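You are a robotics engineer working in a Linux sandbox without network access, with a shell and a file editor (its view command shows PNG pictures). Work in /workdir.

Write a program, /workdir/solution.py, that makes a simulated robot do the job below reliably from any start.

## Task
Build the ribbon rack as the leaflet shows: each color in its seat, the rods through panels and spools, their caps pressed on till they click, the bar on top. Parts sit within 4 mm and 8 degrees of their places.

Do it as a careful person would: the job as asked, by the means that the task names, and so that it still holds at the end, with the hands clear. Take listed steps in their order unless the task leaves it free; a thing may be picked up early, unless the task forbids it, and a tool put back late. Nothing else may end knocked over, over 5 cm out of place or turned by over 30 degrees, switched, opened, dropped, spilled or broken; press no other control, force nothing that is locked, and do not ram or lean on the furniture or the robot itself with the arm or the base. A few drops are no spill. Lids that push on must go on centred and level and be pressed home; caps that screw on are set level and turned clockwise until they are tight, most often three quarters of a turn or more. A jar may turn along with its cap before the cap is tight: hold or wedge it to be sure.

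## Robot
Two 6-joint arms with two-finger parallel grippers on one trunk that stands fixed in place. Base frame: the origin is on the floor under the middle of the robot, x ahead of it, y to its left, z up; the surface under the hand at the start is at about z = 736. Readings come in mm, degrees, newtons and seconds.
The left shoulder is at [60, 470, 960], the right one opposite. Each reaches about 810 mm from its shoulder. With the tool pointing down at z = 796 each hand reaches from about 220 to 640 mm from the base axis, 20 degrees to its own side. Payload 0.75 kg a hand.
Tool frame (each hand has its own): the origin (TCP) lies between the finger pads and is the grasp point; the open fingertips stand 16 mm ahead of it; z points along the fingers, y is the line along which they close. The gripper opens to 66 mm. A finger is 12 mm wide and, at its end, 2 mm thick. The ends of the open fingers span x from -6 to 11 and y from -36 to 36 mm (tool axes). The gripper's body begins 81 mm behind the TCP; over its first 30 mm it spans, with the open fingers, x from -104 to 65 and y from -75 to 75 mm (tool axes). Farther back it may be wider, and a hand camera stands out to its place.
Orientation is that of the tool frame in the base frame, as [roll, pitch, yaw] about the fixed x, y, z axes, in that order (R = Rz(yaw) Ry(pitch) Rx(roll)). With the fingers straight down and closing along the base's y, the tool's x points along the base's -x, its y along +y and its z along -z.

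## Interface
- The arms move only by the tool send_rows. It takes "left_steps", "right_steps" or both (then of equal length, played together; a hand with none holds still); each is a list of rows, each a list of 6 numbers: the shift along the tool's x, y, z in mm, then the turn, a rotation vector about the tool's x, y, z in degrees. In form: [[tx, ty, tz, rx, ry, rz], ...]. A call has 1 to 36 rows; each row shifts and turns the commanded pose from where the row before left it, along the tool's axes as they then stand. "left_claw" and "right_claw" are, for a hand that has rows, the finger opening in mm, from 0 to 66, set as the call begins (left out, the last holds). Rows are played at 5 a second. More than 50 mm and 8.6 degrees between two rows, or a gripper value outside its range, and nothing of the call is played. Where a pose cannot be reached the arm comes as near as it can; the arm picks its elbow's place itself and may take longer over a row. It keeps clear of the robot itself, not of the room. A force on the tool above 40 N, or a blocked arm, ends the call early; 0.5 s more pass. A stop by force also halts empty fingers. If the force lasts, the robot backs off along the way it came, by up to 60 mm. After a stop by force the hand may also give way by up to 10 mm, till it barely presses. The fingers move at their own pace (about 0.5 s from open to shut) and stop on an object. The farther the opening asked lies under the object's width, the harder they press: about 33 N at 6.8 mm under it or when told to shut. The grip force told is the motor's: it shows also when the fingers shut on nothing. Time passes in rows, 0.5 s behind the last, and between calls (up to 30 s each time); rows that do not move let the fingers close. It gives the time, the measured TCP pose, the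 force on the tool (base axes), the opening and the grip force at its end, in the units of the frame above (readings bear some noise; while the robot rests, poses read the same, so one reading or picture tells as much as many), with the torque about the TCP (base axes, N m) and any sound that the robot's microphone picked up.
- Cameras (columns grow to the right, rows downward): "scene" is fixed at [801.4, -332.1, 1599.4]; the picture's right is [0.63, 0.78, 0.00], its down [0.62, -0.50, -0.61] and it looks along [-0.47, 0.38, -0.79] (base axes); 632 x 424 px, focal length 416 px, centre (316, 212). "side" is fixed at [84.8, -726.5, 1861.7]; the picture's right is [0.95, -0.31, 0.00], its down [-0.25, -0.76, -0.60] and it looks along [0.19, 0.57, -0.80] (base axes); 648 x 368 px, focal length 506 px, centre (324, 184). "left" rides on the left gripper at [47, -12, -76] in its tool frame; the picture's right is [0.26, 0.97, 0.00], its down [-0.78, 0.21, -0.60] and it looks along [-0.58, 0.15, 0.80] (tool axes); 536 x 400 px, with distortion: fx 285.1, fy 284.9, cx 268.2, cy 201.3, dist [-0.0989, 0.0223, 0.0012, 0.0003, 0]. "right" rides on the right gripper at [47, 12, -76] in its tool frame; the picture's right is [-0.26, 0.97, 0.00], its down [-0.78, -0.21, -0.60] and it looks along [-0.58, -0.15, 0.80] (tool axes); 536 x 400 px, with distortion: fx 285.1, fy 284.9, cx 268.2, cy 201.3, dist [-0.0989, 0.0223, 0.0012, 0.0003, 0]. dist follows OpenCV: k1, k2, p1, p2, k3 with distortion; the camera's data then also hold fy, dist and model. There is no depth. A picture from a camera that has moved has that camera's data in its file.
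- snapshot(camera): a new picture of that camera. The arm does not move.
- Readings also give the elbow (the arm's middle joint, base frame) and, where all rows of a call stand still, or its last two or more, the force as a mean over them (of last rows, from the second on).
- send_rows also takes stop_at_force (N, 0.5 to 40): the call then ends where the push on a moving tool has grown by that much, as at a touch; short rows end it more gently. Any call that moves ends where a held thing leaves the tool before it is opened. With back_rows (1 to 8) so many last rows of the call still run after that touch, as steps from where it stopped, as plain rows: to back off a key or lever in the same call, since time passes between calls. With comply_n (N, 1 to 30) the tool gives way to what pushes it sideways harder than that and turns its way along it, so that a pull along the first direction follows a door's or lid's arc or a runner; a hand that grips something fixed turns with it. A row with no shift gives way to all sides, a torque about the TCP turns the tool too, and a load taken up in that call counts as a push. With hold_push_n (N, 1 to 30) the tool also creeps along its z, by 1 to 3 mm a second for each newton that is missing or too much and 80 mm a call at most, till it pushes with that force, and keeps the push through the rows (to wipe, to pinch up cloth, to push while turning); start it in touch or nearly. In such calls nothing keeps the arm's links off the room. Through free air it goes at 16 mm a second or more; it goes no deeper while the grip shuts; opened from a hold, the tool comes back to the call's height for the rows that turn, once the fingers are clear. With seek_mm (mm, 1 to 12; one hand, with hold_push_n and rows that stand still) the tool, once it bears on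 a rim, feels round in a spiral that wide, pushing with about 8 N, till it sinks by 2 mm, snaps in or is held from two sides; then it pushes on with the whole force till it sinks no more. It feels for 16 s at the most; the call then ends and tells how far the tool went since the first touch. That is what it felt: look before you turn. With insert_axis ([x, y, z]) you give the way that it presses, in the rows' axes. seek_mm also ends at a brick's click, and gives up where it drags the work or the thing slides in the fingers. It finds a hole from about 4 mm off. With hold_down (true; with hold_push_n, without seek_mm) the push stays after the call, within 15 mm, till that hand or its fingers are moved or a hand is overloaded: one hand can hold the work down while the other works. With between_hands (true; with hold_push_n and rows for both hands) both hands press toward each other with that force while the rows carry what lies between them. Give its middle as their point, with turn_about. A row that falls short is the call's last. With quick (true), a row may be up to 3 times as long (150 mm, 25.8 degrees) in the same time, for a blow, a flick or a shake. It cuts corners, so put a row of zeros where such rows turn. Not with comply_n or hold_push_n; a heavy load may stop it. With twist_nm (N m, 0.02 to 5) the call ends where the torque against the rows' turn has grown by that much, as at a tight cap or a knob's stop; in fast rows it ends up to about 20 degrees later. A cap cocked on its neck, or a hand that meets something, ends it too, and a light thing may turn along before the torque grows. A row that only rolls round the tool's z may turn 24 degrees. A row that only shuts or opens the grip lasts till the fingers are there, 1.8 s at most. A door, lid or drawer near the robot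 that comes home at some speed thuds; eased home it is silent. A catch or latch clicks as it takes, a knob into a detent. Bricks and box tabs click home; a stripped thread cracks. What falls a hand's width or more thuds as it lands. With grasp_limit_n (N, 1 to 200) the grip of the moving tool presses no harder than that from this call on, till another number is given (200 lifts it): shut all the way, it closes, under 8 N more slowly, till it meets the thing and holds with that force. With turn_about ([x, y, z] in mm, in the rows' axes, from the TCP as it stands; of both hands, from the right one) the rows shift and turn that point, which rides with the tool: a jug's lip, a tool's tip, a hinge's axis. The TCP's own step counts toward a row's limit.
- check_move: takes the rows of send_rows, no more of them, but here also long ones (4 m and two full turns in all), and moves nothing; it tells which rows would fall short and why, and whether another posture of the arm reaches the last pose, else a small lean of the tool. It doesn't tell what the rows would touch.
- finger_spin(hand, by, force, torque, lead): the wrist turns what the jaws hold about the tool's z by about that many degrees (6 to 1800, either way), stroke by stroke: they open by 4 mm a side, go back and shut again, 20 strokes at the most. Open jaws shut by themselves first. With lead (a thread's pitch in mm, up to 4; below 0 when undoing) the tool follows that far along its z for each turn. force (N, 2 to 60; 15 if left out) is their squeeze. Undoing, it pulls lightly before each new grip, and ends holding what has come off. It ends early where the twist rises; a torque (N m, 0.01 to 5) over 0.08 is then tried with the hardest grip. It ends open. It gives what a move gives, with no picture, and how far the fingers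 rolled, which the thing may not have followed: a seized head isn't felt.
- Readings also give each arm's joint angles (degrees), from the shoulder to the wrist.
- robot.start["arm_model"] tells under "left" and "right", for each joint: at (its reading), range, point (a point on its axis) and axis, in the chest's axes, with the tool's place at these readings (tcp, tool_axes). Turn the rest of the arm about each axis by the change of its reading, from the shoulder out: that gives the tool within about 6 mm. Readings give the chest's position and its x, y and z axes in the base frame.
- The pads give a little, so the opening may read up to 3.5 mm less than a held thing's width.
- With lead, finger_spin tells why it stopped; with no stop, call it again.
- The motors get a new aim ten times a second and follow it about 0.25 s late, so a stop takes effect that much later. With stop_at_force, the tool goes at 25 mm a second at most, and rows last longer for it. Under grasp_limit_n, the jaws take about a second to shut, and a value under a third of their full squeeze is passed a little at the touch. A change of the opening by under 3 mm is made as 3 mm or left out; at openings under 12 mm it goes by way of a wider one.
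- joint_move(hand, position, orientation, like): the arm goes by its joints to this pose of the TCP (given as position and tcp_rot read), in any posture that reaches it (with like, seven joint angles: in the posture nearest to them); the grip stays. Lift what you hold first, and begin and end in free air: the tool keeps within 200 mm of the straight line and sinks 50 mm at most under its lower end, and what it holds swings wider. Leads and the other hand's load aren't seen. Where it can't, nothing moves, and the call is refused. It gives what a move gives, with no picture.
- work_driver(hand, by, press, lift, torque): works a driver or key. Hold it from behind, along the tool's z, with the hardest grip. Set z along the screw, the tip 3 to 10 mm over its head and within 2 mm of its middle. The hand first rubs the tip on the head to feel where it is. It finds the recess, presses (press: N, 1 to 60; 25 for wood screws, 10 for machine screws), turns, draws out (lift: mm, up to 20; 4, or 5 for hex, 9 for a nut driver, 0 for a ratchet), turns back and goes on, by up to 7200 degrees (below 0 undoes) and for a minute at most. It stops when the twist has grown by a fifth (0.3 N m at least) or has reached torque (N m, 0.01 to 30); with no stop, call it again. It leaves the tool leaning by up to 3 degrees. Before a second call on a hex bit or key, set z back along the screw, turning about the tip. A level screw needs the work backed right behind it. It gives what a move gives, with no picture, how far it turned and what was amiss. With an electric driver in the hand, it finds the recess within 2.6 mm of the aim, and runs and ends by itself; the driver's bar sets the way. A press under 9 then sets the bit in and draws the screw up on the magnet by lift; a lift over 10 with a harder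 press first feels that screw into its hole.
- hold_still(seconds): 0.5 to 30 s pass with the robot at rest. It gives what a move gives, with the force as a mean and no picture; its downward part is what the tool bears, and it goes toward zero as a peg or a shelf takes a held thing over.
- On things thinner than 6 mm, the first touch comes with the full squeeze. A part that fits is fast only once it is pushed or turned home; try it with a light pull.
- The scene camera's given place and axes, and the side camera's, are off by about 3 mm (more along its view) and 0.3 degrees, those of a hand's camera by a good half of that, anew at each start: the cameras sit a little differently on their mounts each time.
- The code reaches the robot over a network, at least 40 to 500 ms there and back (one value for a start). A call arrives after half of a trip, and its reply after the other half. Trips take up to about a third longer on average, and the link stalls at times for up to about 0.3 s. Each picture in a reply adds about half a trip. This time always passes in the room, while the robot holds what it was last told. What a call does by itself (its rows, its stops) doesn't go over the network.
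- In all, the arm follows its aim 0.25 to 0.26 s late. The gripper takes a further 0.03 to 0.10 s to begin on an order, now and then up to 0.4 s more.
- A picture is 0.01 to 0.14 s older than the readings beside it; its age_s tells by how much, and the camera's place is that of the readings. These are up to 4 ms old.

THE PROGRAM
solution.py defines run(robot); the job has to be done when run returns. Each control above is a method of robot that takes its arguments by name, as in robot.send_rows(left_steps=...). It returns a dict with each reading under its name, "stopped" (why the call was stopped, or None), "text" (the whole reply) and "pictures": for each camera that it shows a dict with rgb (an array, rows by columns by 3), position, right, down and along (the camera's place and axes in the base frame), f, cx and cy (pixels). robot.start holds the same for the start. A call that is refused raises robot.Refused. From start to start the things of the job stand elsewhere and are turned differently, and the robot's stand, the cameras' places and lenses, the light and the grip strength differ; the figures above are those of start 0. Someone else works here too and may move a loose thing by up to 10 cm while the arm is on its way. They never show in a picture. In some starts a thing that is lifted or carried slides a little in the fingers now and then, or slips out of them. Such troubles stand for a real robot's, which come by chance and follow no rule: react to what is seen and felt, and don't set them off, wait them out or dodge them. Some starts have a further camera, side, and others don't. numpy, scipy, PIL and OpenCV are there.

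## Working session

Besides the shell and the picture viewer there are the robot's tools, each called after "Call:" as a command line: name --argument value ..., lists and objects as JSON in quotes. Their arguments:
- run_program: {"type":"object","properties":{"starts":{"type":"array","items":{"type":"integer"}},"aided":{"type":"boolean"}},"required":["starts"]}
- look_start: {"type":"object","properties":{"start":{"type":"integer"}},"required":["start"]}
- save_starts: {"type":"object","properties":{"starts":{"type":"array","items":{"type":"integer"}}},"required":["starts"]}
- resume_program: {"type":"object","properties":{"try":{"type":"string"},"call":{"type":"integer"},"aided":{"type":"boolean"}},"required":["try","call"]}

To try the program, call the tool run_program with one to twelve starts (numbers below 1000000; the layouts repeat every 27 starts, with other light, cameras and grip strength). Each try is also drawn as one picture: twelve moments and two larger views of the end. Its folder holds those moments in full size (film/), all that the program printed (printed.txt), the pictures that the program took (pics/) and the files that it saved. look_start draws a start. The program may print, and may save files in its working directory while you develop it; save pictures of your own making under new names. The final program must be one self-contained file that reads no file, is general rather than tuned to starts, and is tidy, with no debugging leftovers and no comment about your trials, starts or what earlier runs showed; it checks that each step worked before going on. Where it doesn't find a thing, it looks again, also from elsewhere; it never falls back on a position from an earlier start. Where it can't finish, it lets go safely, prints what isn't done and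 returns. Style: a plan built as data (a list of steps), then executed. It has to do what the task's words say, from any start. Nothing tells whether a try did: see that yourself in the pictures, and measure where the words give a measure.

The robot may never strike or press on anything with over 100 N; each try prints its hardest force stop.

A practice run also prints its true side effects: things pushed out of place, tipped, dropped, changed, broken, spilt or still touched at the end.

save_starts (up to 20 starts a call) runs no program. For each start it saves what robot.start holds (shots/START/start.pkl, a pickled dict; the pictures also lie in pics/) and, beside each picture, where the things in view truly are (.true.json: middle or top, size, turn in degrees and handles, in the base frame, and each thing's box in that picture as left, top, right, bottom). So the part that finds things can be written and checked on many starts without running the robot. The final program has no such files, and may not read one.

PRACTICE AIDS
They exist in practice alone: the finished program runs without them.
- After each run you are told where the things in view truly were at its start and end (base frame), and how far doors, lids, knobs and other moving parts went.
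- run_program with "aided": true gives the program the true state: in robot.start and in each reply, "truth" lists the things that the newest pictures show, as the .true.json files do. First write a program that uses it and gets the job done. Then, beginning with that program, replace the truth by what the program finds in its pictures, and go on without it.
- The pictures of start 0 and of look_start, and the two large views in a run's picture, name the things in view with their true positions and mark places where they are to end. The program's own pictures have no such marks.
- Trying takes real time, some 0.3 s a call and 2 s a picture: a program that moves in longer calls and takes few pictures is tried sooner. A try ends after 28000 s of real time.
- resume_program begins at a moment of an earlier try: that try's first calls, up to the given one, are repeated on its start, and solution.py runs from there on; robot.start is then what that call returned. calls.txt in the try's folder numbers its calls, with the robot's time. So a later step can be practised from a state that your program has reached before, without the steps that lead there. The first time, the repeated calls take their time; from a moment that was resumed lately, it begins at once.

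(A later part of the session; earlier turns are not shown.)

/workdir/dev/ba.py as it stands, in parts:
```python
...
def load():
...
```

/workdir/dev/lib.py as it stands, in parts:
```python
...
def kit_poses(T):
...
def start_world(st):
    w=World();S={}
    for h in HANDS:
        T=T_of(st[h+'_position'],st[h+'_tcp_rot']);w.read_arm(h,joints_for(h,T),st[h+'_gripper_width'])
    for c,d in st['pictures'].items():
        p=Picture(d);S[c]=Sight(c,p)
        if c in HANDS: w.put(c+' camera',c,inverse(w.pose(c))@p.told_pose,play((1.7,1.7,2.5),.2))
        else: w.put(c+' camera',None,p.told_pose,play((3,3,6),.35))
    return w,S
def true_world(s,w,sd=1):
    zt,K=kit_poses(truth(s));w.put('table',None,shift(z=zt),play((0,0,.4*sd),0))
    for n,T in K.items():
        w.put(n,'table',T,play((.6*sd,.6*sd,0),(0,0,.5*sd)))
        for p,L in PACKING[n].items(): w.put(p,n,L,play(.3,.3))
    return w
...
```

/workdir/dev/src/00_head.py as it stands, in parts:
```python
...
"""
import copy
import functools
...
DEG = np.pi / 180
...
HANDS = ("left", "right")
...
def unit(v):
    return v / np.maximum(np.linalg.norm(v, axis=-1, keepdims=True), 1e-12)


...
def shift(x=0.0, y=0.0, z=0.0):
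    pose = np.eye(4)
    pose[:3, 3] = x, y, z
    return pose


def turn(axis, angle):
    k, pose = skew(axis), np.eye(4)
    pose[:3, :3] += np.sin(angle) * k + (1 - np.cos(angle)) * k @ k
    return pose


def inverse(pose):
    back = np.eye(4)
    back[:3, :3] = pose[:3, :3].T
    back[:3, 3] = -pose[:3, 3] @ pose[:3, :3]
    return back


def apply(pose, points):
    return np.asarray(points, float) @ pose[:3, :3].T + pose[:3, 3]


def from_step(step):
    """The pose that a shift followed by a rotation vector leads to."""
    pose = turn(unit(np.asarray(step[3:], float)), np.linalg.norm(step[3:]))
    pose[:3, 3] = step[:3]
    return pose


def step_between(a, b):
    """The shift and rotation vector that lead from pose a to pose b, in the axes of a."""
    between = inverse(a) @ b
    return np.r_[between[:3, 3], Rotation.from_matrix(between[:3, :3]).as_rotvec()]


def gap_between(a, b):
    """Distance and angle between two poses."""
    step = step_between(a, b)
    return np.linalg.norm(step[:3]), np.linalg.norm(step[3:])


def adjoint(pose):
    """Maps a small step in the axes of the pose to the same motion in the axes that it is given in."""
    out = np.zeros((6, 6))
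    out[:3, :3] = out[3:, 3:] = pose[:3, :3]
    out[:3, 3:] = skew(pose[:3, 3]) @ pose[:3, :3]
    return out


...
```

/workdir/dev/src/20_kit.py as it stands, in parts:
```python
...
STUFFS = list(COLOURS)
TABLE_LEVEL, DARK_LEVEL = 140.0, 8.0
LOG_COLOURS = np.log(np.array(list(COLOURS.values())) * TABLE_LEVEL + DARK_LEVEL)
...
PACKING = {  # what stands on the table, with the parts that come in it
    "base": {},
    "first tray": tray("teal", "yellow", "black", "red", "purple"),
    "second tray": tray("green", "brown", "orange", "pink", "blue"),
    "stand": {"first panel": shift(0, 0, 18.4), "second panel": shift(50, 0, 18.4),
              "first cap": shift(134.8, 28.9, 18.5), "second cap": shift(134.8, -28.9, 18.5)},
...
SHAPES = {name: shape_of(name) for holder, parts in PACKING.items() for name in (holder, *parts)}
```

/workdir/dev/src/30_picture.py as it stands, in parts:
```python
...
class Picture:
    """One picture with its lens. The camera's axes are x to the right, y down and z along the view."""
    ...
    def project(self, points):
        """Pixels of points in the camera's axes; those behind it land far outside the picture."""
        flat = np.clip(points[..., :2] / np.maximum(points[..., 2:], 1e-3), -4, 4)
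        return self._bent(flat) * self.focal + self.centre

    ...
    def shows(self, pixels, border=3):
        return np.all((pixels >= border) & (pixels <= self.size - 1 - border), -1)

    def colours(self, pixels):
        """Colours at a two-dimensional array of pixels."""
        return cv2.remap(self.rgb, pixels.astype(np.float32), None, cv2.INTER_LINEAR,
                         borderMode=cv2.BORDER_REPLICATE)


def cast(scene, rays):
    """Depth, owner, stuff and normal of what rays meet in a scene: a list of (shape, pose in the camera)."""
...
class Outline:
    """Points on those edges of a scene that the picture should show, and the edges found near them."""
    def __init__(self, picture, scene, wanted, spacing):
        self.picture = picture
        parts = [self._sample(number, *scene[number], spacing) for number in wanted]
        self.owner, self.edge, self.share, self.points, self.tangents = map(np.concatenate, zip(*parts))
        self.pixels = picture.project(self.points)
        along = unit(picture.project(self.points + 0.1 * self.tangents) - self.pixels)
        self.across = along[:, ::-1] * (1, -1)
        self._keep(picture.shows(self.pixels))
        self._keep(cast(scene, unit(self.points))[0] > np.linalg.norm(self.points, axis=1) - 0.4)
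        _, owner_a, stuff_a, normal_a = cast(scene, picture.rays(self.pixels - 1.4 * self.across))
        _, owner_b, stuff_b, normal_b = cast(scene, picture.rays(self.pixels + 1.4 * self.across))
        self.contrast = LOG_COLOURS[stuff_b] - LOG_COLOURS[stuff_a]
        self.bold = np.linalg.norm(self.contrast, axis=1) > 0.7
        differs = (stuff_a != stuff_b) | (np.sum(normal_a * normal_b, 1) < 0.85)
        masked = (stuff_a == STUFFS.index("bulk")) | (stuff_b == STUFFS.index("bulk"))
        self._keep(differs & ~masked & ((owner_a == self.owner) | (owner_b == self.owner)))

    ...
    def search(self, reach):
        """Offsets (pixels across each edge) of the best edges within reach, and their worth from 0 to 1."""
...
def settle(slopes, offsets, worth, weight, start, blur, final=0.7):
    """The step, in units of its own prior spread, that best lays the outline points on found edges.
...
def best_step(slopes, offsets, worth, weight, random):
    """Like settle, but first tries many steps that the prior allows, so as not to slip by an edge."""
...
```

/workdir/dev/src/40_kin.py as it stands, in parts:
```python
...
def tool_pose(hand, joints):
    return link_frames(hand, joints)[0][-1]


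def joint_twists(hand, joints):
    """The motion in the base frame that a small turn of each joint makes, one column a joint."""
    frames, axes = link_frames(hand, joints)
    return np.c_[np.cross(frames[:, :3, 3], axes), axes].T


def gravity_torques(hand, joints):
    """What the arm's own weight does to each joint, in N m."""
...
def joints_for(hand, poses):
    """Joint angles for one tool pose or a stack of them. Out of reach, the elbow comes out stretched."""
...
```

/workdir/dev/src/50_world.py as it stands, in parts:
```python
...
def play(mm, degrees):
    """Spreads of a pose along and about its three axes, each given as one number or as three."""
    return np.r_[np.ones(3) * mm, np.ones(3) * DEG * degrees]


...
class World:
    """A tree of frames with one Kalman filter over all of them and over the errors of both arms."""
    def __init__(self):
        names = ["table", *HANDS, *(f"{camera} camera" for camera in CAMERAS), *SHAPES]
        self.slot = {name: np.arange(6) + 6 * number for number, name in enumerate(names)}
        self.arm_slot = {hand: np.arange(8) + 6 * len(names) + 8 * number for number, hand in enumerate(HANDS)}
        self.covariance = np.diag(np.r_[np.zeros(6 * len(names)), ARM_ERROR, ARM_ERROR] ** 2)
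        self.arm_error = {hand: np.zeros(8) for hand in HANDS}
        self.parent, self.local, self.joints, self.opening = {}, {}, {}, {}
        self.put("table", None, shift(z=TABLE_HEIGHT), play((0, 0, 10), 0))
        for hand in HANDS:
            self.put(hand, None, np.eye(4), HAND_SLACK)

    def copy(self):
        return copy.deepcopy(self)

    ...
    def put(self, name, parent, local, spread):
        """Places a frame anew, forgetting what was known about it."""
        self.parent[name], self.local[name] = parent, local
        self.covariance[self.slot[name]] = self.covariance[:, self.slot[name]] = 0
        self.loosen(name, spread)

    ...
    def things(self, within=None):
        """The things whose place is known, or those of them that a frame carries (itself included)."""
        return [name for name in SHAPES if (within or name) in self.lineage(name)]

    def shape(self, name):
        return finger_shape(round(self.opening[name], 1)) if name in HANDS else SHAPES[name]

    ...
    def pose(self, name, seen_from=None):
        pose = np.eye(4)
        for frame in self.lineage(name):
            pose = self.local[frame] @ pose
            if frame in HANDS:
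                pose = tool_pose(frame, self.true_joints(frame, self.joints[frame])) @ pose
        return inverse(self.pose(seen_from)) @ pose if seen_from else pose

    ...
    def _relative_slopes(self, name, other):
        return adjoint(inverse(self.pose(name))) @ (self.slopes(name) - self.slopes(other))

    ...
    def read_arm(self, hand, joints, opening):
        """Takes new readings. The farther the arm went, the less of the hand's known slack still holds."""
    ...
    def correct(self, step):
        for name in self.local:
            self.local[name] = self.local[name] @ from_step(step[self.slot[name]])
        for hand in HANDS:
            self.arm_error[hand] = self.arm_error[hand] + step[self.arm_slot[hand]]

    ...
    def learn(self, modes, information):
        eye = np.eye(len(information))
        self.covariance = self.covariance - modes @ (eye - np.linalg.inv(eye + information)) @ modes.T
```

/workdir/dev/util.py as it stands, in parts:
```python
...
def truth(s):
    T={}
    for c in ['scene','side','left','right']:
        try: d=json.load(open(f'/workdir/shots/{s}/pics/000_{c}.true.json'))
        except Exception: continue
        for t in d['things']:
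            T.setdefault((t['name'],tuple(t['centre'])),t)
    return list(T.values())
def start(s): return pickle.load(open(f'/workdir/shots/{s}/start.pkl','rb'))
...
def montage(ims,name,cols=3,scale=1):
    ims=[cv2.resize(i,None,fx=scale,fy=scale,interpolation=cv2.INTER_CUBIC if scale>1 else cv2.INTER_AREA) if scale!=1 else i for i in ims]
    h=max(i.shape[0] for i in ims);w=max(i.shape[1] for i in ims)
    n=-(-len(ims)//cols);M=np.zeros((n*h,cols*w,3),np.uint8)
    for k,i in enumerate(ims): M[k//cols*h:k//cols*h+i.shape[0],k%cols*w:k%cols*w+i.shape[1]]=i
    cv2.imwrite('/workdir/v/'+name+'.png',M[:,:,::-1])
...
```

View /workdir/v/a.png

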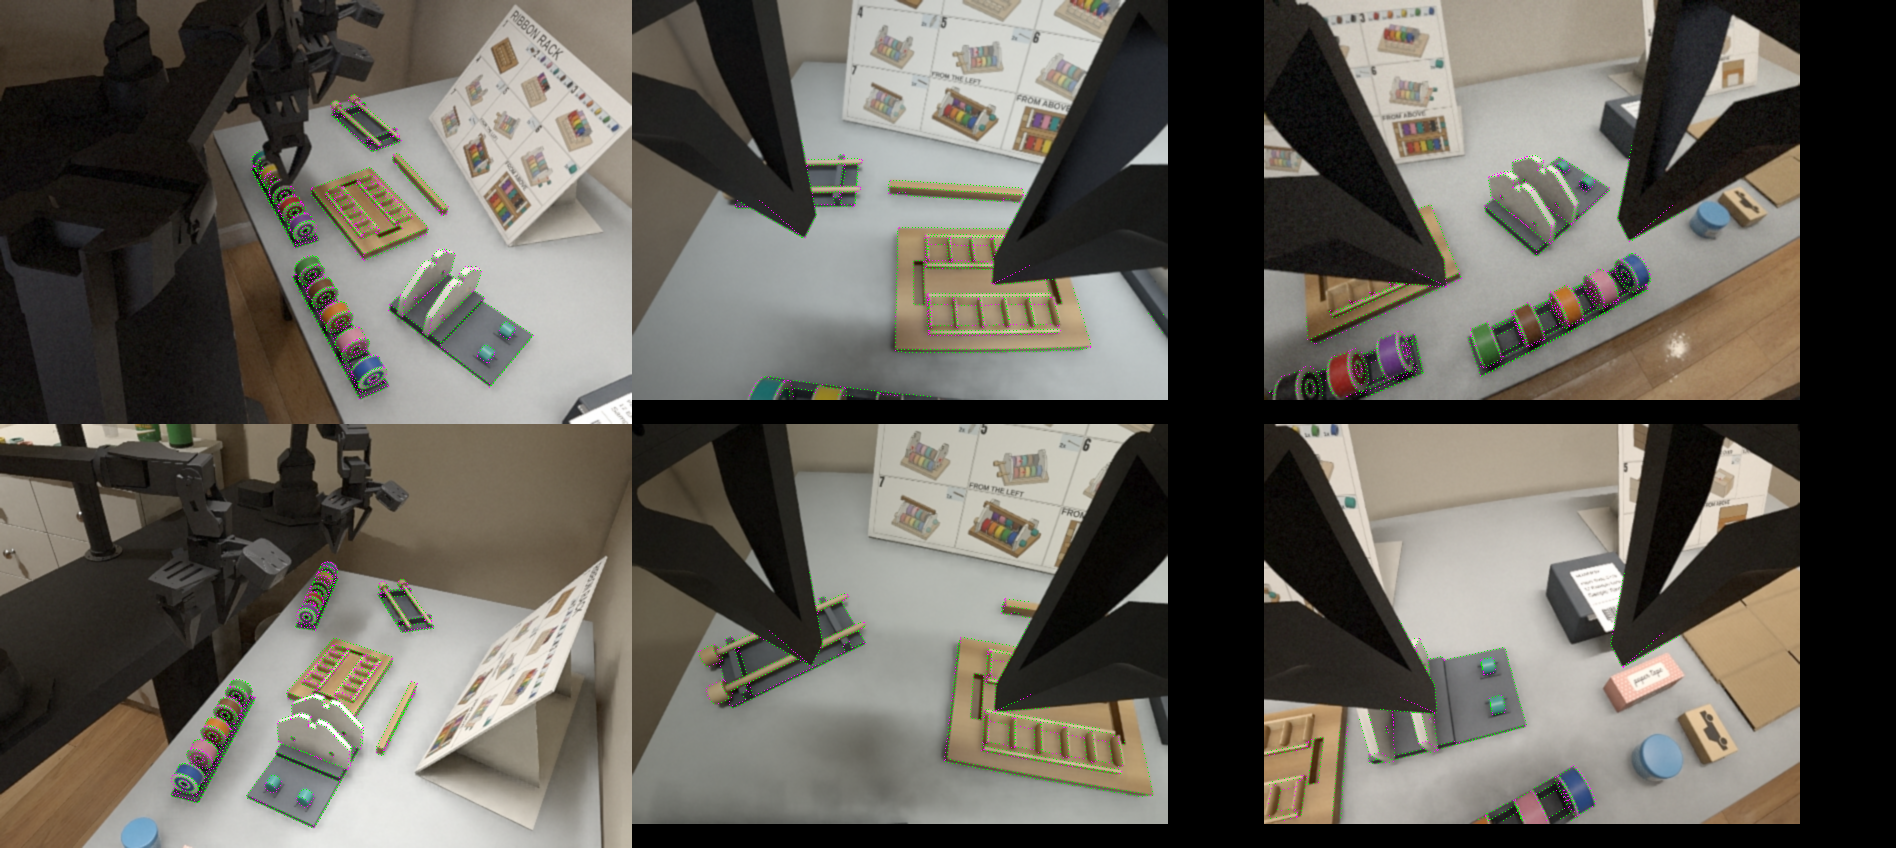

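```bash
cd /workdir/dev; export OMP_NUM_THREADS=1 OPENBLAS_NUM_THREADS=1; cat > src/60_sight.py <<'E'
# ---------------------------------------------------------------------------------------------------
# Seeing

WORK_AREA = np.array([[170, -750], [760, 1000]])
TONES = np.array([[1, 1, 1], [1, 0, -1], [-1, 2, -1]]) / [[3], [2], [4]]  # brightness and two kinds of hue


def in_work_area(points):
    return np.all((points[..., :2] > WORK_AREA[0]) & (points[..., :2] < WORK_AREA[1]), -1)


def grid(low, high, step):
    return np.stack(np.meshgrid(np.arange(low[0], high[0], step), np.arange(low[1], high[1], step)), -1)


def fair_shares(stuffs):
    """Weights for samples that give small patches of a colour a say."""
    weights = np.bincount(stuffs)[stuffs] ** -0.5
    return weights / weights.sum()


def surface_samples(pieces, random):
    """Points, normals and stuffs on (shape, pose) pieces that stand on the table, and on the table round them."""
    corners = np.vstack([apply(pose, shape.corners) for shape, pose in pieces])
    middle, size = (corners.min(0) + corners.max(0)) / 2, np.linalg.norm(np.ptp(corners, axis=0)) / 2 + 20
    rays = unit(np.insert(grid((-size, -size), (size, size), 2.5), 2, 3000, axis=-1))
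    flat, found = rays.reshape(-1, 3), []
    for slant, side in ((45, 45), (45, 135), (45, 225), (45, 315), (0, 0)):
        eye = shift(*middle) @ turn(Z, side * DEG) @ turn(X, np.pi - slant * DEG) @ shift(z=-3000)
        depth, owner, stuff, normal = cast([(shape, inverse(eye) @ pose) for shape, pose in pieces], flat)
        depth[owner < 0] = eye[2, 3] / flat[owner < 0, 2]
        samples = np.c_[apply(eye, flat * depth[:, None]), normal @ eye[:3, :3].T + np.outer(owner < 0, Z), stuff]
        found.append(samples[owner >= 0])
    away = cv2.distanceTransform((owner < 0).reshape(rays.shape[:2]).astype(np.uint8), cv2.DIST_L2, 3).ravel()
    found, around = np.vstack(found), samples[(away > 2) & (away < 6)]
    chosen = np.vstack([random.choice(found, 130, p=fair_shares(found[:, 6].astype(int))), random.choice(around, 50)])
    return chosen[:, :3], chosen[:, 3:6], chosen[:, 6].astype(int)


class Sight:
    """Compares one picture with a world, and corrects the world by it."""

    def __init__(self, camera, picture):
        self.frame, self.picture = f"{camera} camera", picture
        self.random = np.random.default_rng(0)
        self.likeness = None

    def _scene(self, world):
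        names = [*HANDS, *world.things()]
        to_camera = inverse(world.pose(self.frame))
        return names, [(world.shape(name), to_camera @ world.pose(name)) for name in names]

    def _outline(self, world, wanted):
        """The outline of the wanted things, which of them each point belongs to, and the points' weights."""
        names, scene = self._scene(world)
        numbers = [names.index(name) for name in wanted]
        outline = Outline(self.picture, scene, numbers, spacing=3)
        member = np.argmax(outline.owner[:, None] == numbers, 1)
        weight = np.where(outline.bold, 0.15, 0.05)
        return outline, member, weight / np.maximum(1, np.bincount(member, weight, len(wanted)) / 25)[member]

    def _window(self, world, names):
        """The corners of the part of the picture that those things lie in."""
        pixels = np.vstack([self.picture.project(apply(world.pose(name, self.frame), world.shape(name).corners))
                            for name in names])
        return np.clip([pixels.min(0), pixels.max(0)], 0, self.picture.size - 1)

    def fit(self, world, wanted):
        """Lays the wanted things' outlines on the picture's edges. Returns how well each point is matched."""
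        wanted = [name for name in wanted if np.ptp(self._window(world, [name]), axis=0).min() > 2]
        if not wanted:
            return {}
        own = world.slopes(self.frame)
        to_camera = adjoint(inverse(world.pose(self.frame)))
        motions = np.array([to_camera @ (world.slopes(name) - own) for name in wanted])
        modes = world.modes(np.vstack(motions * np.repeat([1, 100], 3)[:, None]))
        motions, step, information, matches = motions @ modes, np.zeros(modes.shape[1]), None, {}
        for attempt in range(4):
            outline, member, weight = self._outline(world, wanted)
            if len(member) < 12:
                break
            slopes = np.einsum("ni,nij->nj", outline.slopes(), motions[member])
            spread = np.percentile(np.linalg.norm(slopes, axis=1), 80) if attempt == 0 else 1.5
            offsets, worth = outline.search(int(np.clip(3 * spread, 5, 60)))
            offsets += (slopes @ step)[:, None]
            if spread > 2:
                better, information, matched = best_step(slopes, offsets, worth, weight, self.random)
            else:
                better, information, matched = settle(slopes, offsets, worth, weight, step, spread + 0.5)
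            world.correct(modes @ (better - step))
            moved, step = np.abs(slopes @ (better - step)).max(), better
            matches = {name: matched[member == number] for number, name in enumerate(wanted)}
            if moved < 1.5:
                break
        if information is not None:
            world.learn(modes, information)
        return matches

    def _on_level(self, world, pixels, height):
        """Where rays through the pixels meet the level of that height, in the table's frame."""
        eye = world.pose(self.frame, "table")
        rays = self.picture.rays(pixels) @ eye[:3, :3].T
        return eye[:3, 3] + rays * (eye[2, 3] - height) / np.maximum(-rays[..., 2:], 1e-3)

    def _likeness(self, world):
        """For each stuff, a map from 0 to 1 of how much each pixel looks like it."""
        if self.likeness is None:
            pixels = grid((0, 0), self.picture.size, 8)
            seen = self.picture.colours(pixels)
            greyish = np.ptp(seen, axis=-1) < 0.22 * seen.max(-1)
            worth = (in_work_area(self._on_level(world, pixels, 0)) + 0.01) * (greyish & (seen.min(-1) > 60)) + 1e-6
            grey = np.median(self.random.choice(seen.reshape(-1, 3), 500, p=worth.ravel() / worth.sum()), 0)
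            tones = (np.log(self.picture.rgb / grey * TABLE_LEVEL + DARK_LEVEL) @ TONES.T).astype(np.float32)
            costs = []
            for stuff, tone in zip(STUFFS, LOG_COLOURS @ TONES.T):
                hue = np.linalg.norm(tone[1:])
                spread = np.array([0.25 if stuff == "table" else 0.4, 0.04 + 0.22 * hue, 0.025 + 0.08 * hue])
                costs.append((tones - tone.astype(np.float32)) ** 2 @ (0.5 / spread ** 2) + np.log(spread.prod()))
            self.likeness = np.exp(np.minimum(np.min(costs, 0), -1.0) - costs).astype(np.float32)
        return self.likeness

    def colour_match(self, world, wanted):
        """How well the things' colours are where they should be (0 to 1), and over how many pixels."""
        names, scene = self._scene(world)
        low, high = self._window(world, wanted).astype(int)
        stride = 1 + int(np.sqrt(np.prod(high - low)) / 50)
        pixels = grid(low, high + 1, stride).reshape(-1, 2)
        _, owner, stuff, _ = cast(scene, self.picture.rays(pixels))
        own = np.isin(owner, [names.index(name) for name in wanted]) & np.isin(stuff, PAINTED)
        if not own.any():
            return 0.0, 0
        likeness = self._likeness(world)[stuff[own], pixels[own, 1], pixels[own, 0]]
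        return likeness @ fair_shares(stuff[own]), own.sum() * stride ** 2

    def likely_places(self, world, pieces):
        """Up to three (score, pose on the table) at which pieces that are not yet in the world may stand."""
        points, normals, stuffs = surface_samples(pieces, self.random)
        inside = stuffs != STUFFS.index("table")
        pixels = grid((0, 0), self.picture.size, 3)
        taken = cast(self._scene(world)[1], self.picture.rays(pixels.reshape(-1, 2)))[1].reshape(pixels.shape[:2]) >= 0
        likeness, eye = self._likeness(world), world.pose(self.frame, "table")

        def scores(places):
            turns = Rotation.from_rotvec(places[:, 2:] * Z).as_matrix().transpose(0, 2, 1)
            at = points @ turns + (places * (1, 1, 0))[:, None]
            facing = np.maximum(np.sum(normals @ turns * unit(eye[:3, 3] - at[:, :1]), -1), 1e-3)
            seen = self.picture.project(apply(inverse(eye), at))
            column, row = np.clip(seen + 0.5, 0, self.picture.size - 1).astype(int).transpose(2, 0, 1)
            good = np.where(self.picture.shows(seen) & ~taken[row // 3, column // 3], likeness[stuffs, row, column], 0.35)
            return (np.average(good[:, inside], 1, facing[:, inside]) * (0.3 + 0.7 * good[:, ~inside].mean(1))
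                    * in_work_area(places))

        seeds = []
        for sample in np.flatnonzero(inside)[:24]:
            spots = self._on_level(world, pixels, points[sample, 2])
            worth = likeness[stuffs[sample], ::3, ::3] ** 2 * (in_work_area(spots) & ~taken) + 1e-9
            spots = self.random.choice(spots.reshape(-1, 3), 300, p=worth.ravel() / worth.sum())
            turns = Rotation.from_rotvec(self.random.uniform(-np.pi, np.pi, (300, 1)) * Z)
            seeds.append(np.c_[(spots - turns.apply(points[sample]))[:, :2], turns.as_rotvec()[:, 2]])
        places, lever = np.vstack(seeds), np.array([1, 1, np.abs(points[:, :2]).max()])
        values = scores(places)
        for count, scatter in ((300, 14), (200, 10), (120, 7), (80, 5), (60, 3), (60, 2)):
            places = places[np.argsort(-values)[:count]]
            tries = places + np.insert(self.random.normal(0, scatter, (9, count, 3)), 0, 0, axis=0) / lever
            tried = scores(tries.reshape(-1, 3)).reshape(10, count)
            places, values = tries[tried.argmax(0), np.arange(count)], tried.max(0)
        best = []
        while len(best) < 3 and values.max() > 0.25:
            place = places[values.argmax()]
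            best.append((values.max(), shift(*place[:2]) @ turn(Z, place[2])))
            values[(np.linalg.norm((places - place)[:, :2], axis=1) < 35) & (np.cos(places[:, 2] - place[2]) > 0.8)] = 0
        return best


E
sed -i 's/^TABLE_LEVEL, DARK/PAINTED = [number for number, stuff in enumerate(STUFFS) if stuff not in ("bore", "slot", "finger")]\nTABLE_LEVEL, DARK/' src/20_kit.py
sed -i 's/axis=1) > 0.7$/axis=1) > 0.5/' src/30_picture.py
cat > t_find.py <<'E'
from lib import *
out=[]
for s in eval(sys.argv[1]):
    w,S=start_world(start(s));zt,K=kit_poses(truth(s))
    for n in ('first tray','second tray','stand','cradle','base','bar'):
        if n not in K: continue
        pieces=[(SHAPES[n],np.eye(4))]+[(SHAPES[p],L) for p,L in PACKING[n].items()]
        for c in ('scene','side'):
            t=time.time();C=S[c].likely_places(w,pieces);t=time.time()-t
            for k,(sc,T) in enumerate(C):
                v=w.copy();v.put(n,'table',T,play((6,6,0),(0,0,4)))
                for p,L in PACKING[n].items(): v.put(p,n,L,play(.3,.3))
                m=S[c].fit(v,v.things(n));e=np.concatenate(list(m.values())).mean() if m else 0
                cm,px=S[c].colour_match(v,v.things(n));d,a=gap_between(K[n],v.local[n]);a/=DEG
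                if n in('base','bar'): a=min(a,180-a)
                out.append((s,n,c,k,sc,e,cm,px,d,a,t))
        w.put(n,'table',K[n],play((5,5,0),(0,0,1)))
        for p,L in PACKING[n].items(): w.put(p,n,L,play(.3,.3))
        for c in ('scene','side'): S[c].fit(w,w.things(n))
pickle.dump(out,open(sys.argv[2],'wb'))
E
cat > t_find2.py <<'E'
import pickle,numpy as np
np.set_printoptions(precision=2,suppress=True,linewidth=200)
O=pickle.load(open('/tmp/f0.pkl','rb'))+pickle.load(open('/tmp/f1.pkl','rb'))
print('time',np.mean([o[-1] for o in O]))
for n in ('first tray','second tray','stand','cradle','base','bar'):
    for c in ('scene','side'):
        A=np.array([(o[0],*o[3:]) for o in O if o[1:3]==(n,c)]);ok=(A[:,6]<22)&(A[:,7]<6);SS=sorted({o[0] for o in O})
        tot=A[:,3]*A[:,4]
        print(n,c,'missed',[s for s in SS if not ok[A[:,0]==s].any()],'wrongbest',[s for s in SS if ok[A[:,0]==s].any() and not ok[A[:,0]==s][tot[A[:,0]==s].argmax()]])
        for j,nm in ((2,'score'),(3,'edge'),(4,'col')): print('   ',nm,np.percentile(A[ok,j],[0,10,50]),np.percentile(A[~ok,j],[50,90,100]) if (~ok).any() else '',end='')
        print('  tot',np.percentile(tot[ok],[0,10,50]),np.percentile(tot[~ok],[50,90,100]))
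E
(python t_find.py "range(0,40,2)" /tmp/f0.pkl & python t_find.py "range(1,40,2)" /tmp/f1.pkl; wait); python t_find2.py
```

```text
time 0.4553834700604807
first tray scene missed [1, 2, 3, 4, 7, 8, 9, 11, 12, 14, 15, 16, 17, 18, 25, 29, 31, 32, 35, 36, 39] wrongbest []
    score [0.28 0.32 0.36] [0.27 0.31 0.33]    edge [0.25 0.28 0.32] [0.03 0.1  0.26]    col [0.32 0.37 0.44] [0.25 0.31 0.42]  tot [0.1  0.11 0.14] [0.01 0.02 0.05]
first tray side missed [1, 3, 5, 6, 7, 9, 10, 13, 15, 17, 18, 20, 21, 22, 23, 24, 25, 31, 33, 36, 38, 39] wrongbest []
    score [0.27 0.29 0.34] [0.27 0.3  0.34]    edge [0.23 0.25 0.29] [0.04 0.12 0.22]    col [0.3  0.35 0.41] [0.24 0.33 0.42]  tot [0.08 0.09 0.12] [0.01 0.03 0.05]
second tray scene missed [10] wrongbest []
    score [0.31 0.4  0.49] [0.29 0.32 0.34]    edge [0.25 0.29 0.36] [0.06 0.2  0.3 ]    col [0.45 0.5  0.58] [0.23 0.37 0.53]  tot [0.12 0.15 0.22] [0.01 0.04 0.04]
second tray side missed [13, 22] wrongbest []
    score [0.26 0.34 0.45] [0.29 0.31 0.32]    edge [0.23 0.26 0.31] [0.1  0.3  0.34]    col [0.35 0.39 0.52] [0.22 0.39 0.56]  tot [0.08 0.12 0.17] [0.03 0.07 0.08]
stand scene missed [9, 20, 21, 22] wrongbest []
    score [0.5  0.63 0.72] [0.59 0.64 0.82]    edge [0.43 0.44 0.49] [0.08 0.13 0.51]    col [0.73 0.81 0.88] [0.54 0.73 0.85]  tot [0.35 0.38 0.43] [0.04 0.08 0.43]
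stand side missed [2, 8, 22, 26, 28, 32, 38] wrongbest []
    score [0.54 0.62 0.76] [0.52 0.63 0.78]    edge [0.27 0.37 0.47] [0.07 0.2  0.44]    col [0.59 0.78 0.87] [0.41 0.74 0.88]  tot [0.21 0.32 0.42] [0.04 0.11 0.39]
cradle scene missed [6, 7, 9, 11, 16, 25, 27, 28, 30, 32, 37] wrongbest [36]
    score [0.38 0.45 0.56] [0.46 0.64 0.7 ]    edge [0.24 0.34 0.52] [0.25 0.54 0.68]    col [0.49 0.59 0.7 ] [0.51 0.67 0.76]  tot [0.13 0.19 0.37] [0.12 0.38 0.51]
cradle side missed [0, 1, 3, 5, 9, 12, 13, 15, 17, 18, 19, 20, 22, 24, 36, 37, 38] wrongbest []
    score [0.43 0.47 0.65] [0.47 0.6  0.75]    edge [0.29 0.45 0.6 ] [0.13 0.56 0.67]    col [0.56 0.57 0.68] [0.48 0.66 0.77]  tot [0.16 0.26 0.4 ] [0.05 0.37 0.52]
base scene missed [8, 9, 23, 34, 35] wrongbest []
    score [0.41 0.56 0.7 ] [0.54 0.6  0.66]    edge [0.27 0.34 0.37] [0.11 0.23 0.34]    col [0.55 0.7  0.78] [0.64 0.83 0.86]  tot [0.19 0.25 0.29] [0.07 0.18 0.25]
base side missed [0, 1, 3, 13, 14, 20, 22, 24, 36, 37, 38, 39] wrongbest []
    score [0.46 0.61 0.72] [0.47 0.57 0.8 ]    edge [0.22 0.3  0.35] [0.07 0.22 0.34]    col [0.6  0.76 0.8 ] [0.74 0.84 0.86]  tot [0.13 0.24 0.28] [0.06 0.16 0.29]
bar scene missed [0, 9, 10, 13, 14, 17, 19, 20, 23, 24, 26, 38] wrongbest []
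    score [0.4  0.5  0.64] [0.57 0.72 0.77]    edge [0.55 0.57 0.63] [0.38 0.54 0.75]    col [0.51 0.53 0.66] [0.6  0.92 0.94]  tot [0.3  0.33 0.39] [0.23 0.33 0.52]
bar side missed [2, 3, 9, 13, 14, 20, 21, 22, 23, 24, 26, 27, 28, 29, 32, 35, 38] wrongbest [8, 34]
    score [0.46 0.53 0.66] [0.54 0.69 0.78]    edge [0.43 0.49 0.63] [0.39 0.48 0.7 ]    col [0.48 0.55 0.59] [0.62 0.92 1.  ]  tot [0.21 0.27 0.38] [0.23 0.4  0.46]
```

```bash
cd /workdir/dev; export OMP_NUM_THREADS=1 OPENBLAS_NUM_THREADS=1; cat >> t_find2.py <<'E'
        print('     ',' '.join('%d:(%.2f %.2f %.2f|%d %d)'%(s,*A[A[:,0]==s][tot[A[:,0]==s].argmax()][[2,3,4,6,7]]) for s in SS if (A[:,0]==s).any() and not ok[A[:,0]==s].any()))
E
python t_find2.py | grep -v score | tail -16
cat > t_v2.py <<'E'
from lib import *
ims=[]
for a in sys.argv[1:]:
    s,c=a.split(':');w,S=start_world(start(int(s)));true_world(int(s),w);S[c].fit(w,w.things())
    L=S[c]._likeness(w);cols=np.clip(np.array(list(COLOURS.values()))*190,0,255);cols[STUFFS.index('white')]=255
    im=(cols[L.argmax(0)]*L.max(0)[...,None]).astype(np.uint8);im[L.max(0)<.3]=(255,0,255)
    lo,hi=S[c]._window(w,w.things()).astype(int);mid=(lo+hi)//2;x0=np.clip(mid[0]-200,0,230);y0=np.clip(mid[1]-150,0,60)
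    ims+=[S[c].picture.rgb.astype(np.uint8)[y0:y0+300,x0:x0+400],im[y0:y0+300,x0:x0+400]]
montage(ims,'a',4,1.15)
E
python t_v2.py 2:scene 14:scene 20:side 22:side 9:scene 13:side
```

```text
stand scene missed [9, 20, 21, 22] wrongbest []
      9:(0.82 0.51 0.85|22 0) 20:(0.60 0.10 0.40|437 104) 21:(0.58 0.12 0.43|414 160) 22:(0.39 0.03 0.38|481 130)
stand side missed [2, 8, 22, 26, 28, 32, 38] wrongbest []
      2:(0.50 0.13 0.39|346 90) 8:(0.55 0.15 0.38|469 97) 26:(0.35 0.03 0.27|395 144) 28:(0.50 0.19 0.41|418 158) 32:(0.55 0.14 0.38|394 119) 38:(0.78 0.44 0.88|22 0)
cradle scene missed [6, 7, 9, 11, 16, 25, 27, 28, 30, 32, 37] wrongbest [36]
      6:(0.37 0.09 0.25|206 170) 7:(0.58 0.43 0.67|157 179) 9:(0.46 0.15 0.35|849 126) 11:(0.35 0.28 0.48|176 179) 16:(0.35 0.06 0.30|817 88) 25:(0.52 0.17 0.47|887 98) 27:(0.33 0.07 0.34|170 142) 28:(0.40 0.18 0.39|223 179) 30:(0.33 0.09 0.22|570 165) 32:(0.32 0.18 0.15|320 7) 37:(0.49 0.08 0.43|909 110)
cradle side missed [0, 1, 3, 5, 9, 12, 13, 15, 17, 18, 19, 20, 22, 24, 36, 37, 38] wrongbest []
      0:(0.43 0.06 0.31|780 18) 1:(0.39 0.14 0.33|55 4) 3:(0.56 0.09 0.44|882 139) 5:(0.58 0.48 0.63|153 179) 9:(0.50 0.06 0.51|201 22) 12:(0.48 0.04 0.42|697 38) 13:(0.41 0.03 0.47|286 128) 15:(0.47 0.13 0.41|870 87) 17:(0.45 0.12 0.41|883 69) 18:(0.41 0.07 0.37|321 167) 19:(0.39 0.03 0.36|652 153) 20:(0.42 0.43 0.67|152 179) 24:(0.35 0.05 0.37|907 91) 36:(0.44 0.05 0.33|843 26) 37:(0.48 0.14 0.41|912 111) 38:(0.38 0.07 0.31|694 20)
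base scene missed [8, 9, 23, 34, 35] wrongbest []
      8:(0.48 0.19 0.59|31 1) 9:(0.48 0.34 0.76|25 0) 23:(0.26 0.06 0.14|553 7) 34:(0.38 0.13 0.46|9 6) 35:(0.28 0.00 0.83|818 5)
base side missed [0, 1, 3, 13, 14, 20, 22, 24, 36, 37, 38, 39] wrongbest []
      0:(0.43 0.05 0.77|589 84) 1:(0.38 0.12 0.81|694 89) 3:(0.49 0.08 0.79|942 2) 13:(0.29 0.07 0.26|800 20) 14:(0.49 0.09 0.83|699 86) 20:(0.41 0.05 0.71|513 89) 22:(0.26 0.01 0.72|461 69) 24:(0.44 0.02 0.82|482 65) 36:(0.49 0.07 0.86|741 89) 37:(0.42 0.06 0.84|760 89) 38:(0.80 0.34 0.86|25 0) 39:(0.57 0.15 0.68|36 0)
bar scene missed [0, 9, 10, 13, 14, 17, 19, 20, 23, 24, 26, 38] wrongbest []
      0:(0.64 0.35 0.92|650 15) 9:(0.60 0.66 0.68|24 0) 10:(0.38 0.11 0.27|182 11) 13:(0.65 0.29 0.86|559 5) 14:(0.72 0.44 0.57|298 15) 17:(0.72 0.32 0.94|577 3) 19:(0.56 0.29 0.67|534 1) 20:(0.72 0.38 0.87|752 2) 23:(0.33 0.34 0.38|595 2) 24:(0.64 0.27 0.91|808 14) 26:(0.64 0.35 0.78|594 0) 38:(0.54 0.43 0.49|348 13)
bar side missed [2, 3, 9, 13, 14, 20, 21, 22, 23, 24, 26, 27, 28, 29, 32, 35, 38] wrongbest [8, 34]
      2:(0.69 0.46 0.89|652 15) 3:(0.47 0.44 0.56|868 3) 9:(0.51 0.02 0.84|669 56) 13:(0.34 0.19 0.30|185 6) 14:(0.47 0.45 0.55|657 83) 20:(0.58 0.48 0.50|27 0) 21:(0.43 0.09 0.27|374 38) 22:(0.30 0.26 1.00|378 87) 23:(0.55 0.29 0.75|577 4) 24:(0.48 0.23 0.69|163 75) 26:(0.48 0.46 0.60|670 89) 27:(0.51 0.17 0.63|608 76) 28:(0.65 0.49 0.86|852 18) 29:(0.69 0.27 0.98|550 14) 32:(0.63 0.47 0.87|745 3) 35:(0.68 0.32 0.86|441 1) 38:(0.59 0.59 0.67|24 0)
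```

View /workdir/v/a.png

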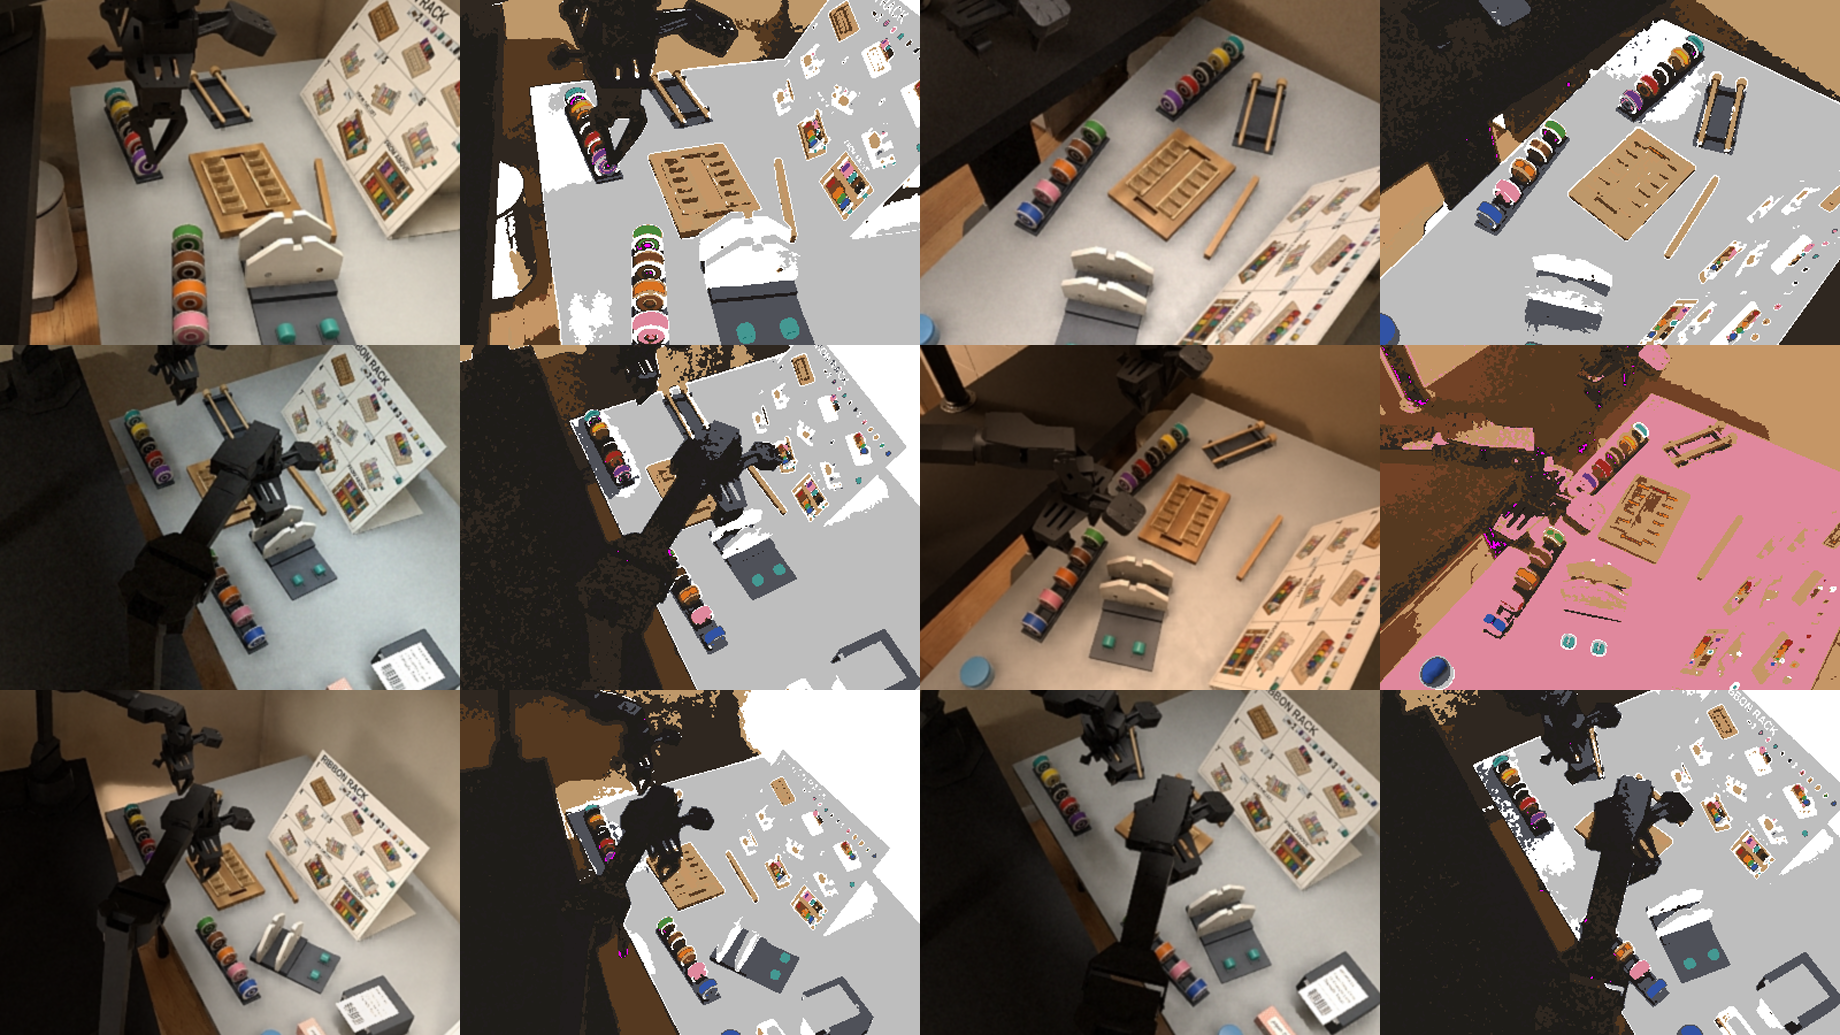

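```bash
cd /workdir/dev; export OMP_NUM_THREADS=1 OPENBLAS_NUM_THREADS=1; python - <<'E'
s=open('src/60_sight.py').read()
a=s.index('    def _likeness');b=s.index('            tones = (np.log')
s=s[:a]+'''    def table_colour(self, world):
        """The middle colour of the bright part of the work area, for a picture that overlooks the table."""
        pixels = grid((0, 0), self.picture.size, 6)
        seen = self.picture.colours(pixels)[in_work_area(self._on_level(world, pixels, 0))]
        if len(seen) == 0:
            return np.full(3, TABLE_LEVEL)
        return np.median(seen[seen[:, 2] >= 0.62 * np.percentile(seen[:, 2], 95)], 0)

    def _likeness(self):
        """For each stuff, a map from 0 to 1 of how much each pixel looks like it."""
        if self.likeness is None:
'''+s[b:]
s=s.replace('self._likeness(world)','self._likeness()').replace('self.picture.rgb / grey','self.picture.rgb / self.grey')
s=s.replace('''    def __init__(self, camera, picture):
        self.frame, self.picture = f"{camera} camera", picture''','''    def __init__(self, camera, picture, grey=None):
        self.frame, self.picture, self.grey = f"{camera} camera", picture, grey''')
open('src/60_sight.py','w').write(s)
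s=open('lib.py').read()
s=s.replace("    return w,S\n","    for c in S: S[c].grey=S[c].table_colour(w)\n    return w,S\n")
open('lib.py','w').write(s)
s=open('src/50_world.py').read()
s=s.rstrip()+'''

    def tie(self, name, other, pose, spread):
        """Takes in that the frame has that pose in the other one, to within that spread."""
        slopes = self._relative_slopes(name, other) / spread[:, None]
        modes = self.modes(slopes)
        pull = slopes @ modes
        miss = step_between(self.pose(name, other), pose) / spread
        self.correct(modes @ np.linalg.solve(np.eye(modes.shape[1]) + pull.T @ pull, pull.T @ miss))
        self.learn(modes, pull.T @ pull)


'''
open('src/50_world.py','w').write(s)
E
cat > src/70_drive.py <<'E'
# ---------------------------------------------------------------------------------------------------
# Driving the soft joints

GIVE = np.array([0.25, 0.22, 0.25, 1.4, 0.55, 5.0]) * DEG  # per N m
SAG = np.array([0, 0.16, 0.14, 1.4, 0.85, 0]) * DEG  # per N m of the arm's own weight
FRICTION = np.array([0.25, 0.35, 0.55, 0.2, 0.17, 0.4]) * DEG  # lead that a joint needs to move
FRICTION_BY_LOAD = np.array([0, 0.06, 0, 0, 0, 0]) * DEG
LEAST_TURN = np.array([0.02, 0.02, 0.03, 0.05, 0.05, 0.08]) * DEG
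ROW_SHIFT, ROW_TURN, MOST_ROWS = 48.0, 8.3 * DEG, 36


class Drive:
    """Turns wanted joint readings into rows, and learns by how much a command has to lead each joint."""

    def __init__(self, hand, joints):
        self.hand = hand
        self.leads = np.c_[np.zeros(6), FRICTION]  # per joint: a lead to one side, and one to the side it moves to
        self.covariance = np.tile(np.eye(2) * (0.2 * DEG) ** 2, (6, 1, 1))
        self.way, self.aim = np.zeros(6), joints
        self.command, self.exact = self._command_for(joints), False

    def _command_for(self, joints, torques=0.0):
        weight = gravity_torques(self.hand, joints)
        friction = self.leads[:, 1] + FRICTION_BY_LOAD * np.abs(weight)
        return tool_pose(self.hand, joints - SAG * weight + self.leads[:, 0] + self.way * friction + GIVE * torques)

    def lose_track(self, joints):
        """The robot has set the commanded pose itself, so it can only be guessed."""
        self.way = np.zeros(6)
        self.command, self.exact = self._command_for(joints), False

    def rows(self, start, path, torques=0.0):
        rows, self.aim = [], start
        self.way = 0.6 * np.sign(self.way)
        for number, joints in enumerate(path):
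            if number == 0:
                ahead = path[min(2, len(path) - 1)] - start
                self.way = np.where(np.abs(ahead) > LEAST_TURN, 0.75 * np.sign(ahead), self.way)
                rows += self._rows_to(self._command_for(start, torques))
            moving = np.abs(joints - self.aim) > LEAST_TURN
            self.way = np.where(moving, np.sign(joints - self.aim), self.way)
            self.aim = np.where(moving | (self.way == np.sign(joints - self.aim)), joints, self.aim)
            rows += self._rows_to(self._command_for(self.aim, torques))
        return rows

    def _rows_to(self, pose):
        distance, angle = gap_between(self.command, pose)
        rows = []
        for left in range(int(max(distance / ROW_SHIFT, angle / ROW_TURN)) + 1, 0, -1):
            step = step_between(self.command, pose) / left
            self.command = self.command @ from_step(step)
            rows.append(np.r_[step[:3], step[3:] / DEG].tolist())
        return rows

    def learn(self, start, reached):
        """After a move through free air: corrects the leads by how far each driven joint fell short."""
        drift = min(1, 0.04 + np.linalg.norm(reached - start) / (40 * DEG))
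        self.covariance += np.diag([0.15 * DEG, 0.06 * DEG]) ** 2 * drift
        for joint in np.flatnonzero(np.abs(self.way) == 1):
            slopes = np.array([1, self.way[joint]])
            spread = self.covariance[joint] @ slopes
            gain = spread / (slopes @ spread + (0.06 * DEG) ** 2)
            self.leads[joint] += gain * np.clip(self.aim[joint] - reached[joint], -0.6 * DEG, 0.6 * DEG)
            self.covariance[joint] -= np.outer(gain, spread)


def paced(hand, waypoints, pace):
    """Joint angles along the waypoints, about pace mm apart, and closer together toward both ends."""
    poses = [tool_pose(hand, joints) for joints in waypoints]
    gaps = np.array([gap_between(a, b) for a, b in zip(poses, poses[1:])])
    marks = np.r_[0, np.cumsum(np.maximum(gaps[:, 0], 260 * gaps[:, 1]) / pace + 1e-9)]
    count = int(marks[-1] + min(2.5, marks[-1])) + 1
    strides = np.minimum(np.minimum(np.arange(1, count + 1) / 2, np.arange(count, 0, -1) ** 1.5 / 8), 1)
    at = np.cumsum(strides) * marks[-1] / strides.sum()
    return np.stack([np.interp(at, marks, angles) for angles in np.transpose(waypoints)], 1)


E
cat > src/75_body.py <<'E'
class Body:
    """The robot's arms and cameras, and the world that their readings keep up to date."""

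    def __init__(self, robot):
        self.robot, self.world, self.greys = robot, World(), {}
        self._read(robot.start)
        self.drives = {hand: Drive(hand, self.world.joints[hand]) for hand in HANDS}
        for camera in (camera for camera in CAMERAS if camera in robot.start["pictures"]):
            sight = Sight(camera, Picture(robot.start["pictures"][camera]))
            if camera in HANDS:
                mount = inverse(self.world.pose(camera)) @ sight.picture.told_pose
                self.world.put(sight.frame, camera, mount, play((1.8, 1.8, 2.6), 0.2))
                sight.fit(self.world, [camera])
            else:
                self.world.put(sight.frame, None, sight.picture.told_pose, play((3, 3, 6), 0.35))
            self.greys[camera] = sight.table_colour(self.world)

    def _read(self, reply):
        self.reply = reply
        for hand in HANDS:
            pose = shift(*reply[f"{hand}_position"])
            pose[:3, :3] = Rotation.from_euler("xyz", reply[f"{hand}_tcp_rot"], degrees=True).as_matrix()
            joints = np.delete(reply[f"{hand}_joint angles"], 2) * DEG
            slopes = (adjoint(inverse(pose)) @ joint_twists(hand, joints))[:3]
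            joints += np.linalg.pinv(slopes) @ step_between(tool_pose(hand, joints), pose)[:3]
            self.world.read_arm(hand, joints, reply[f"{hand}_gripper_width"])

    def snapshot(self, camera):
        return Sight(camera, Picture(self.robot.snapshot(camera=camera)["pictures"][camera]), self.greys[camera])

    def follow(self, hand, waypoints, pace, claw=None, touching=False, torques=0.0):
        """Moves through joint readings. Returns why the robot stopped early, if it did."""
        drive, start = self.drives[hand], self.world.joints[hand]
        rows = drive.rows(start, paced(hand, [start, *waypoints], pace), torques)
        grip = {} if claw is None else {f"{hand}_claw": float(claw)}
        for first in range(0, len(rows), MOST_ROWS):
            self._read(self.robot.send_rows(**{f"{hand}_steps": rows[first:first + MOST_ROWS]}, **grip))
            if self.reply["stopped"] or "out of reach" in self.reply["text"]:
                drive.lose_track(self.world.joints[hand])
                return self.reply["stopped"] or "out of reach"
        if not touching:
            drive.learn(start, self.world.joints[hand])
        return None

    def regain_track(self, hand):
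        """In free air: sets the commanded pose to a known one, from which rows can be reckoned."""
        drive = self.drives[hand]
        if not drive.exact:
            angles = Rotation.from_matrix(drive.command[:3, :3]).as_euler("xyz", degrees=True)
            with contextlib.suppress(self.robot.Refused):
                self._read(self.robot.joint_move(hand=hand, position=drive.command[:3, 3].tolist(),
                                                 orientation=angles.tolist(), like=self.reply[f"{hand}_joint angles"]))
                drive.exact = True


E
sed -i 's/^import copy/import contextlib\nimport copy/' src/00_head.py
cat > x4.py <<'E'
import pickle
np.set_printoptions(precision=2,suppress=True,linewidth=200)
def run(robot):
    b=Body(robot);w=b.world;LOG=[]
    def snap(cs):
        for c in cs: LOG.append((c,robot.snapshot(camera=c)['pictures'][c],{k:v for k,v in b.reply.items() if k not in('pictures','truth')}))
    for h in HANDS:
        t=b.reply['t'];b.regain_track(h)
        if robot.start['left_position'][0]<280: print(b.drives[h].exact,b.reply['t']-t,b.drives[h].command[:3,3],b.reply[h+'_position'])
    E=[]
    for k,(x,y,z,yaw) in enumerate(((300,440,1060,0),(330,200,1040,0),(400,330,1040,-35),(380,400,1040,35))):
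        for h in HANDS:
            T=shift(x,-SIDE[h]*y,z)@turn(Z,-SIDE[h]*yaw*DEG)@turn(Y,np.pi)
            q=joints_for(h,T);s=b.follow(h,np.linspace(w.joints[h],q,12)[1:],32)
            if s: print(s)
            E.append((w.joints[h]-q)/DEG)
        snap(b.greys if k==0 else HANDS)
    print(np.sqrt(np.mean(np.square(E),0)))
    pickle.dump((dict(robot.start),LOG),open('survey.pkl','wb'))
E
cat src/*.py x4.py > ../solution.py
```

```text
(no output)
```

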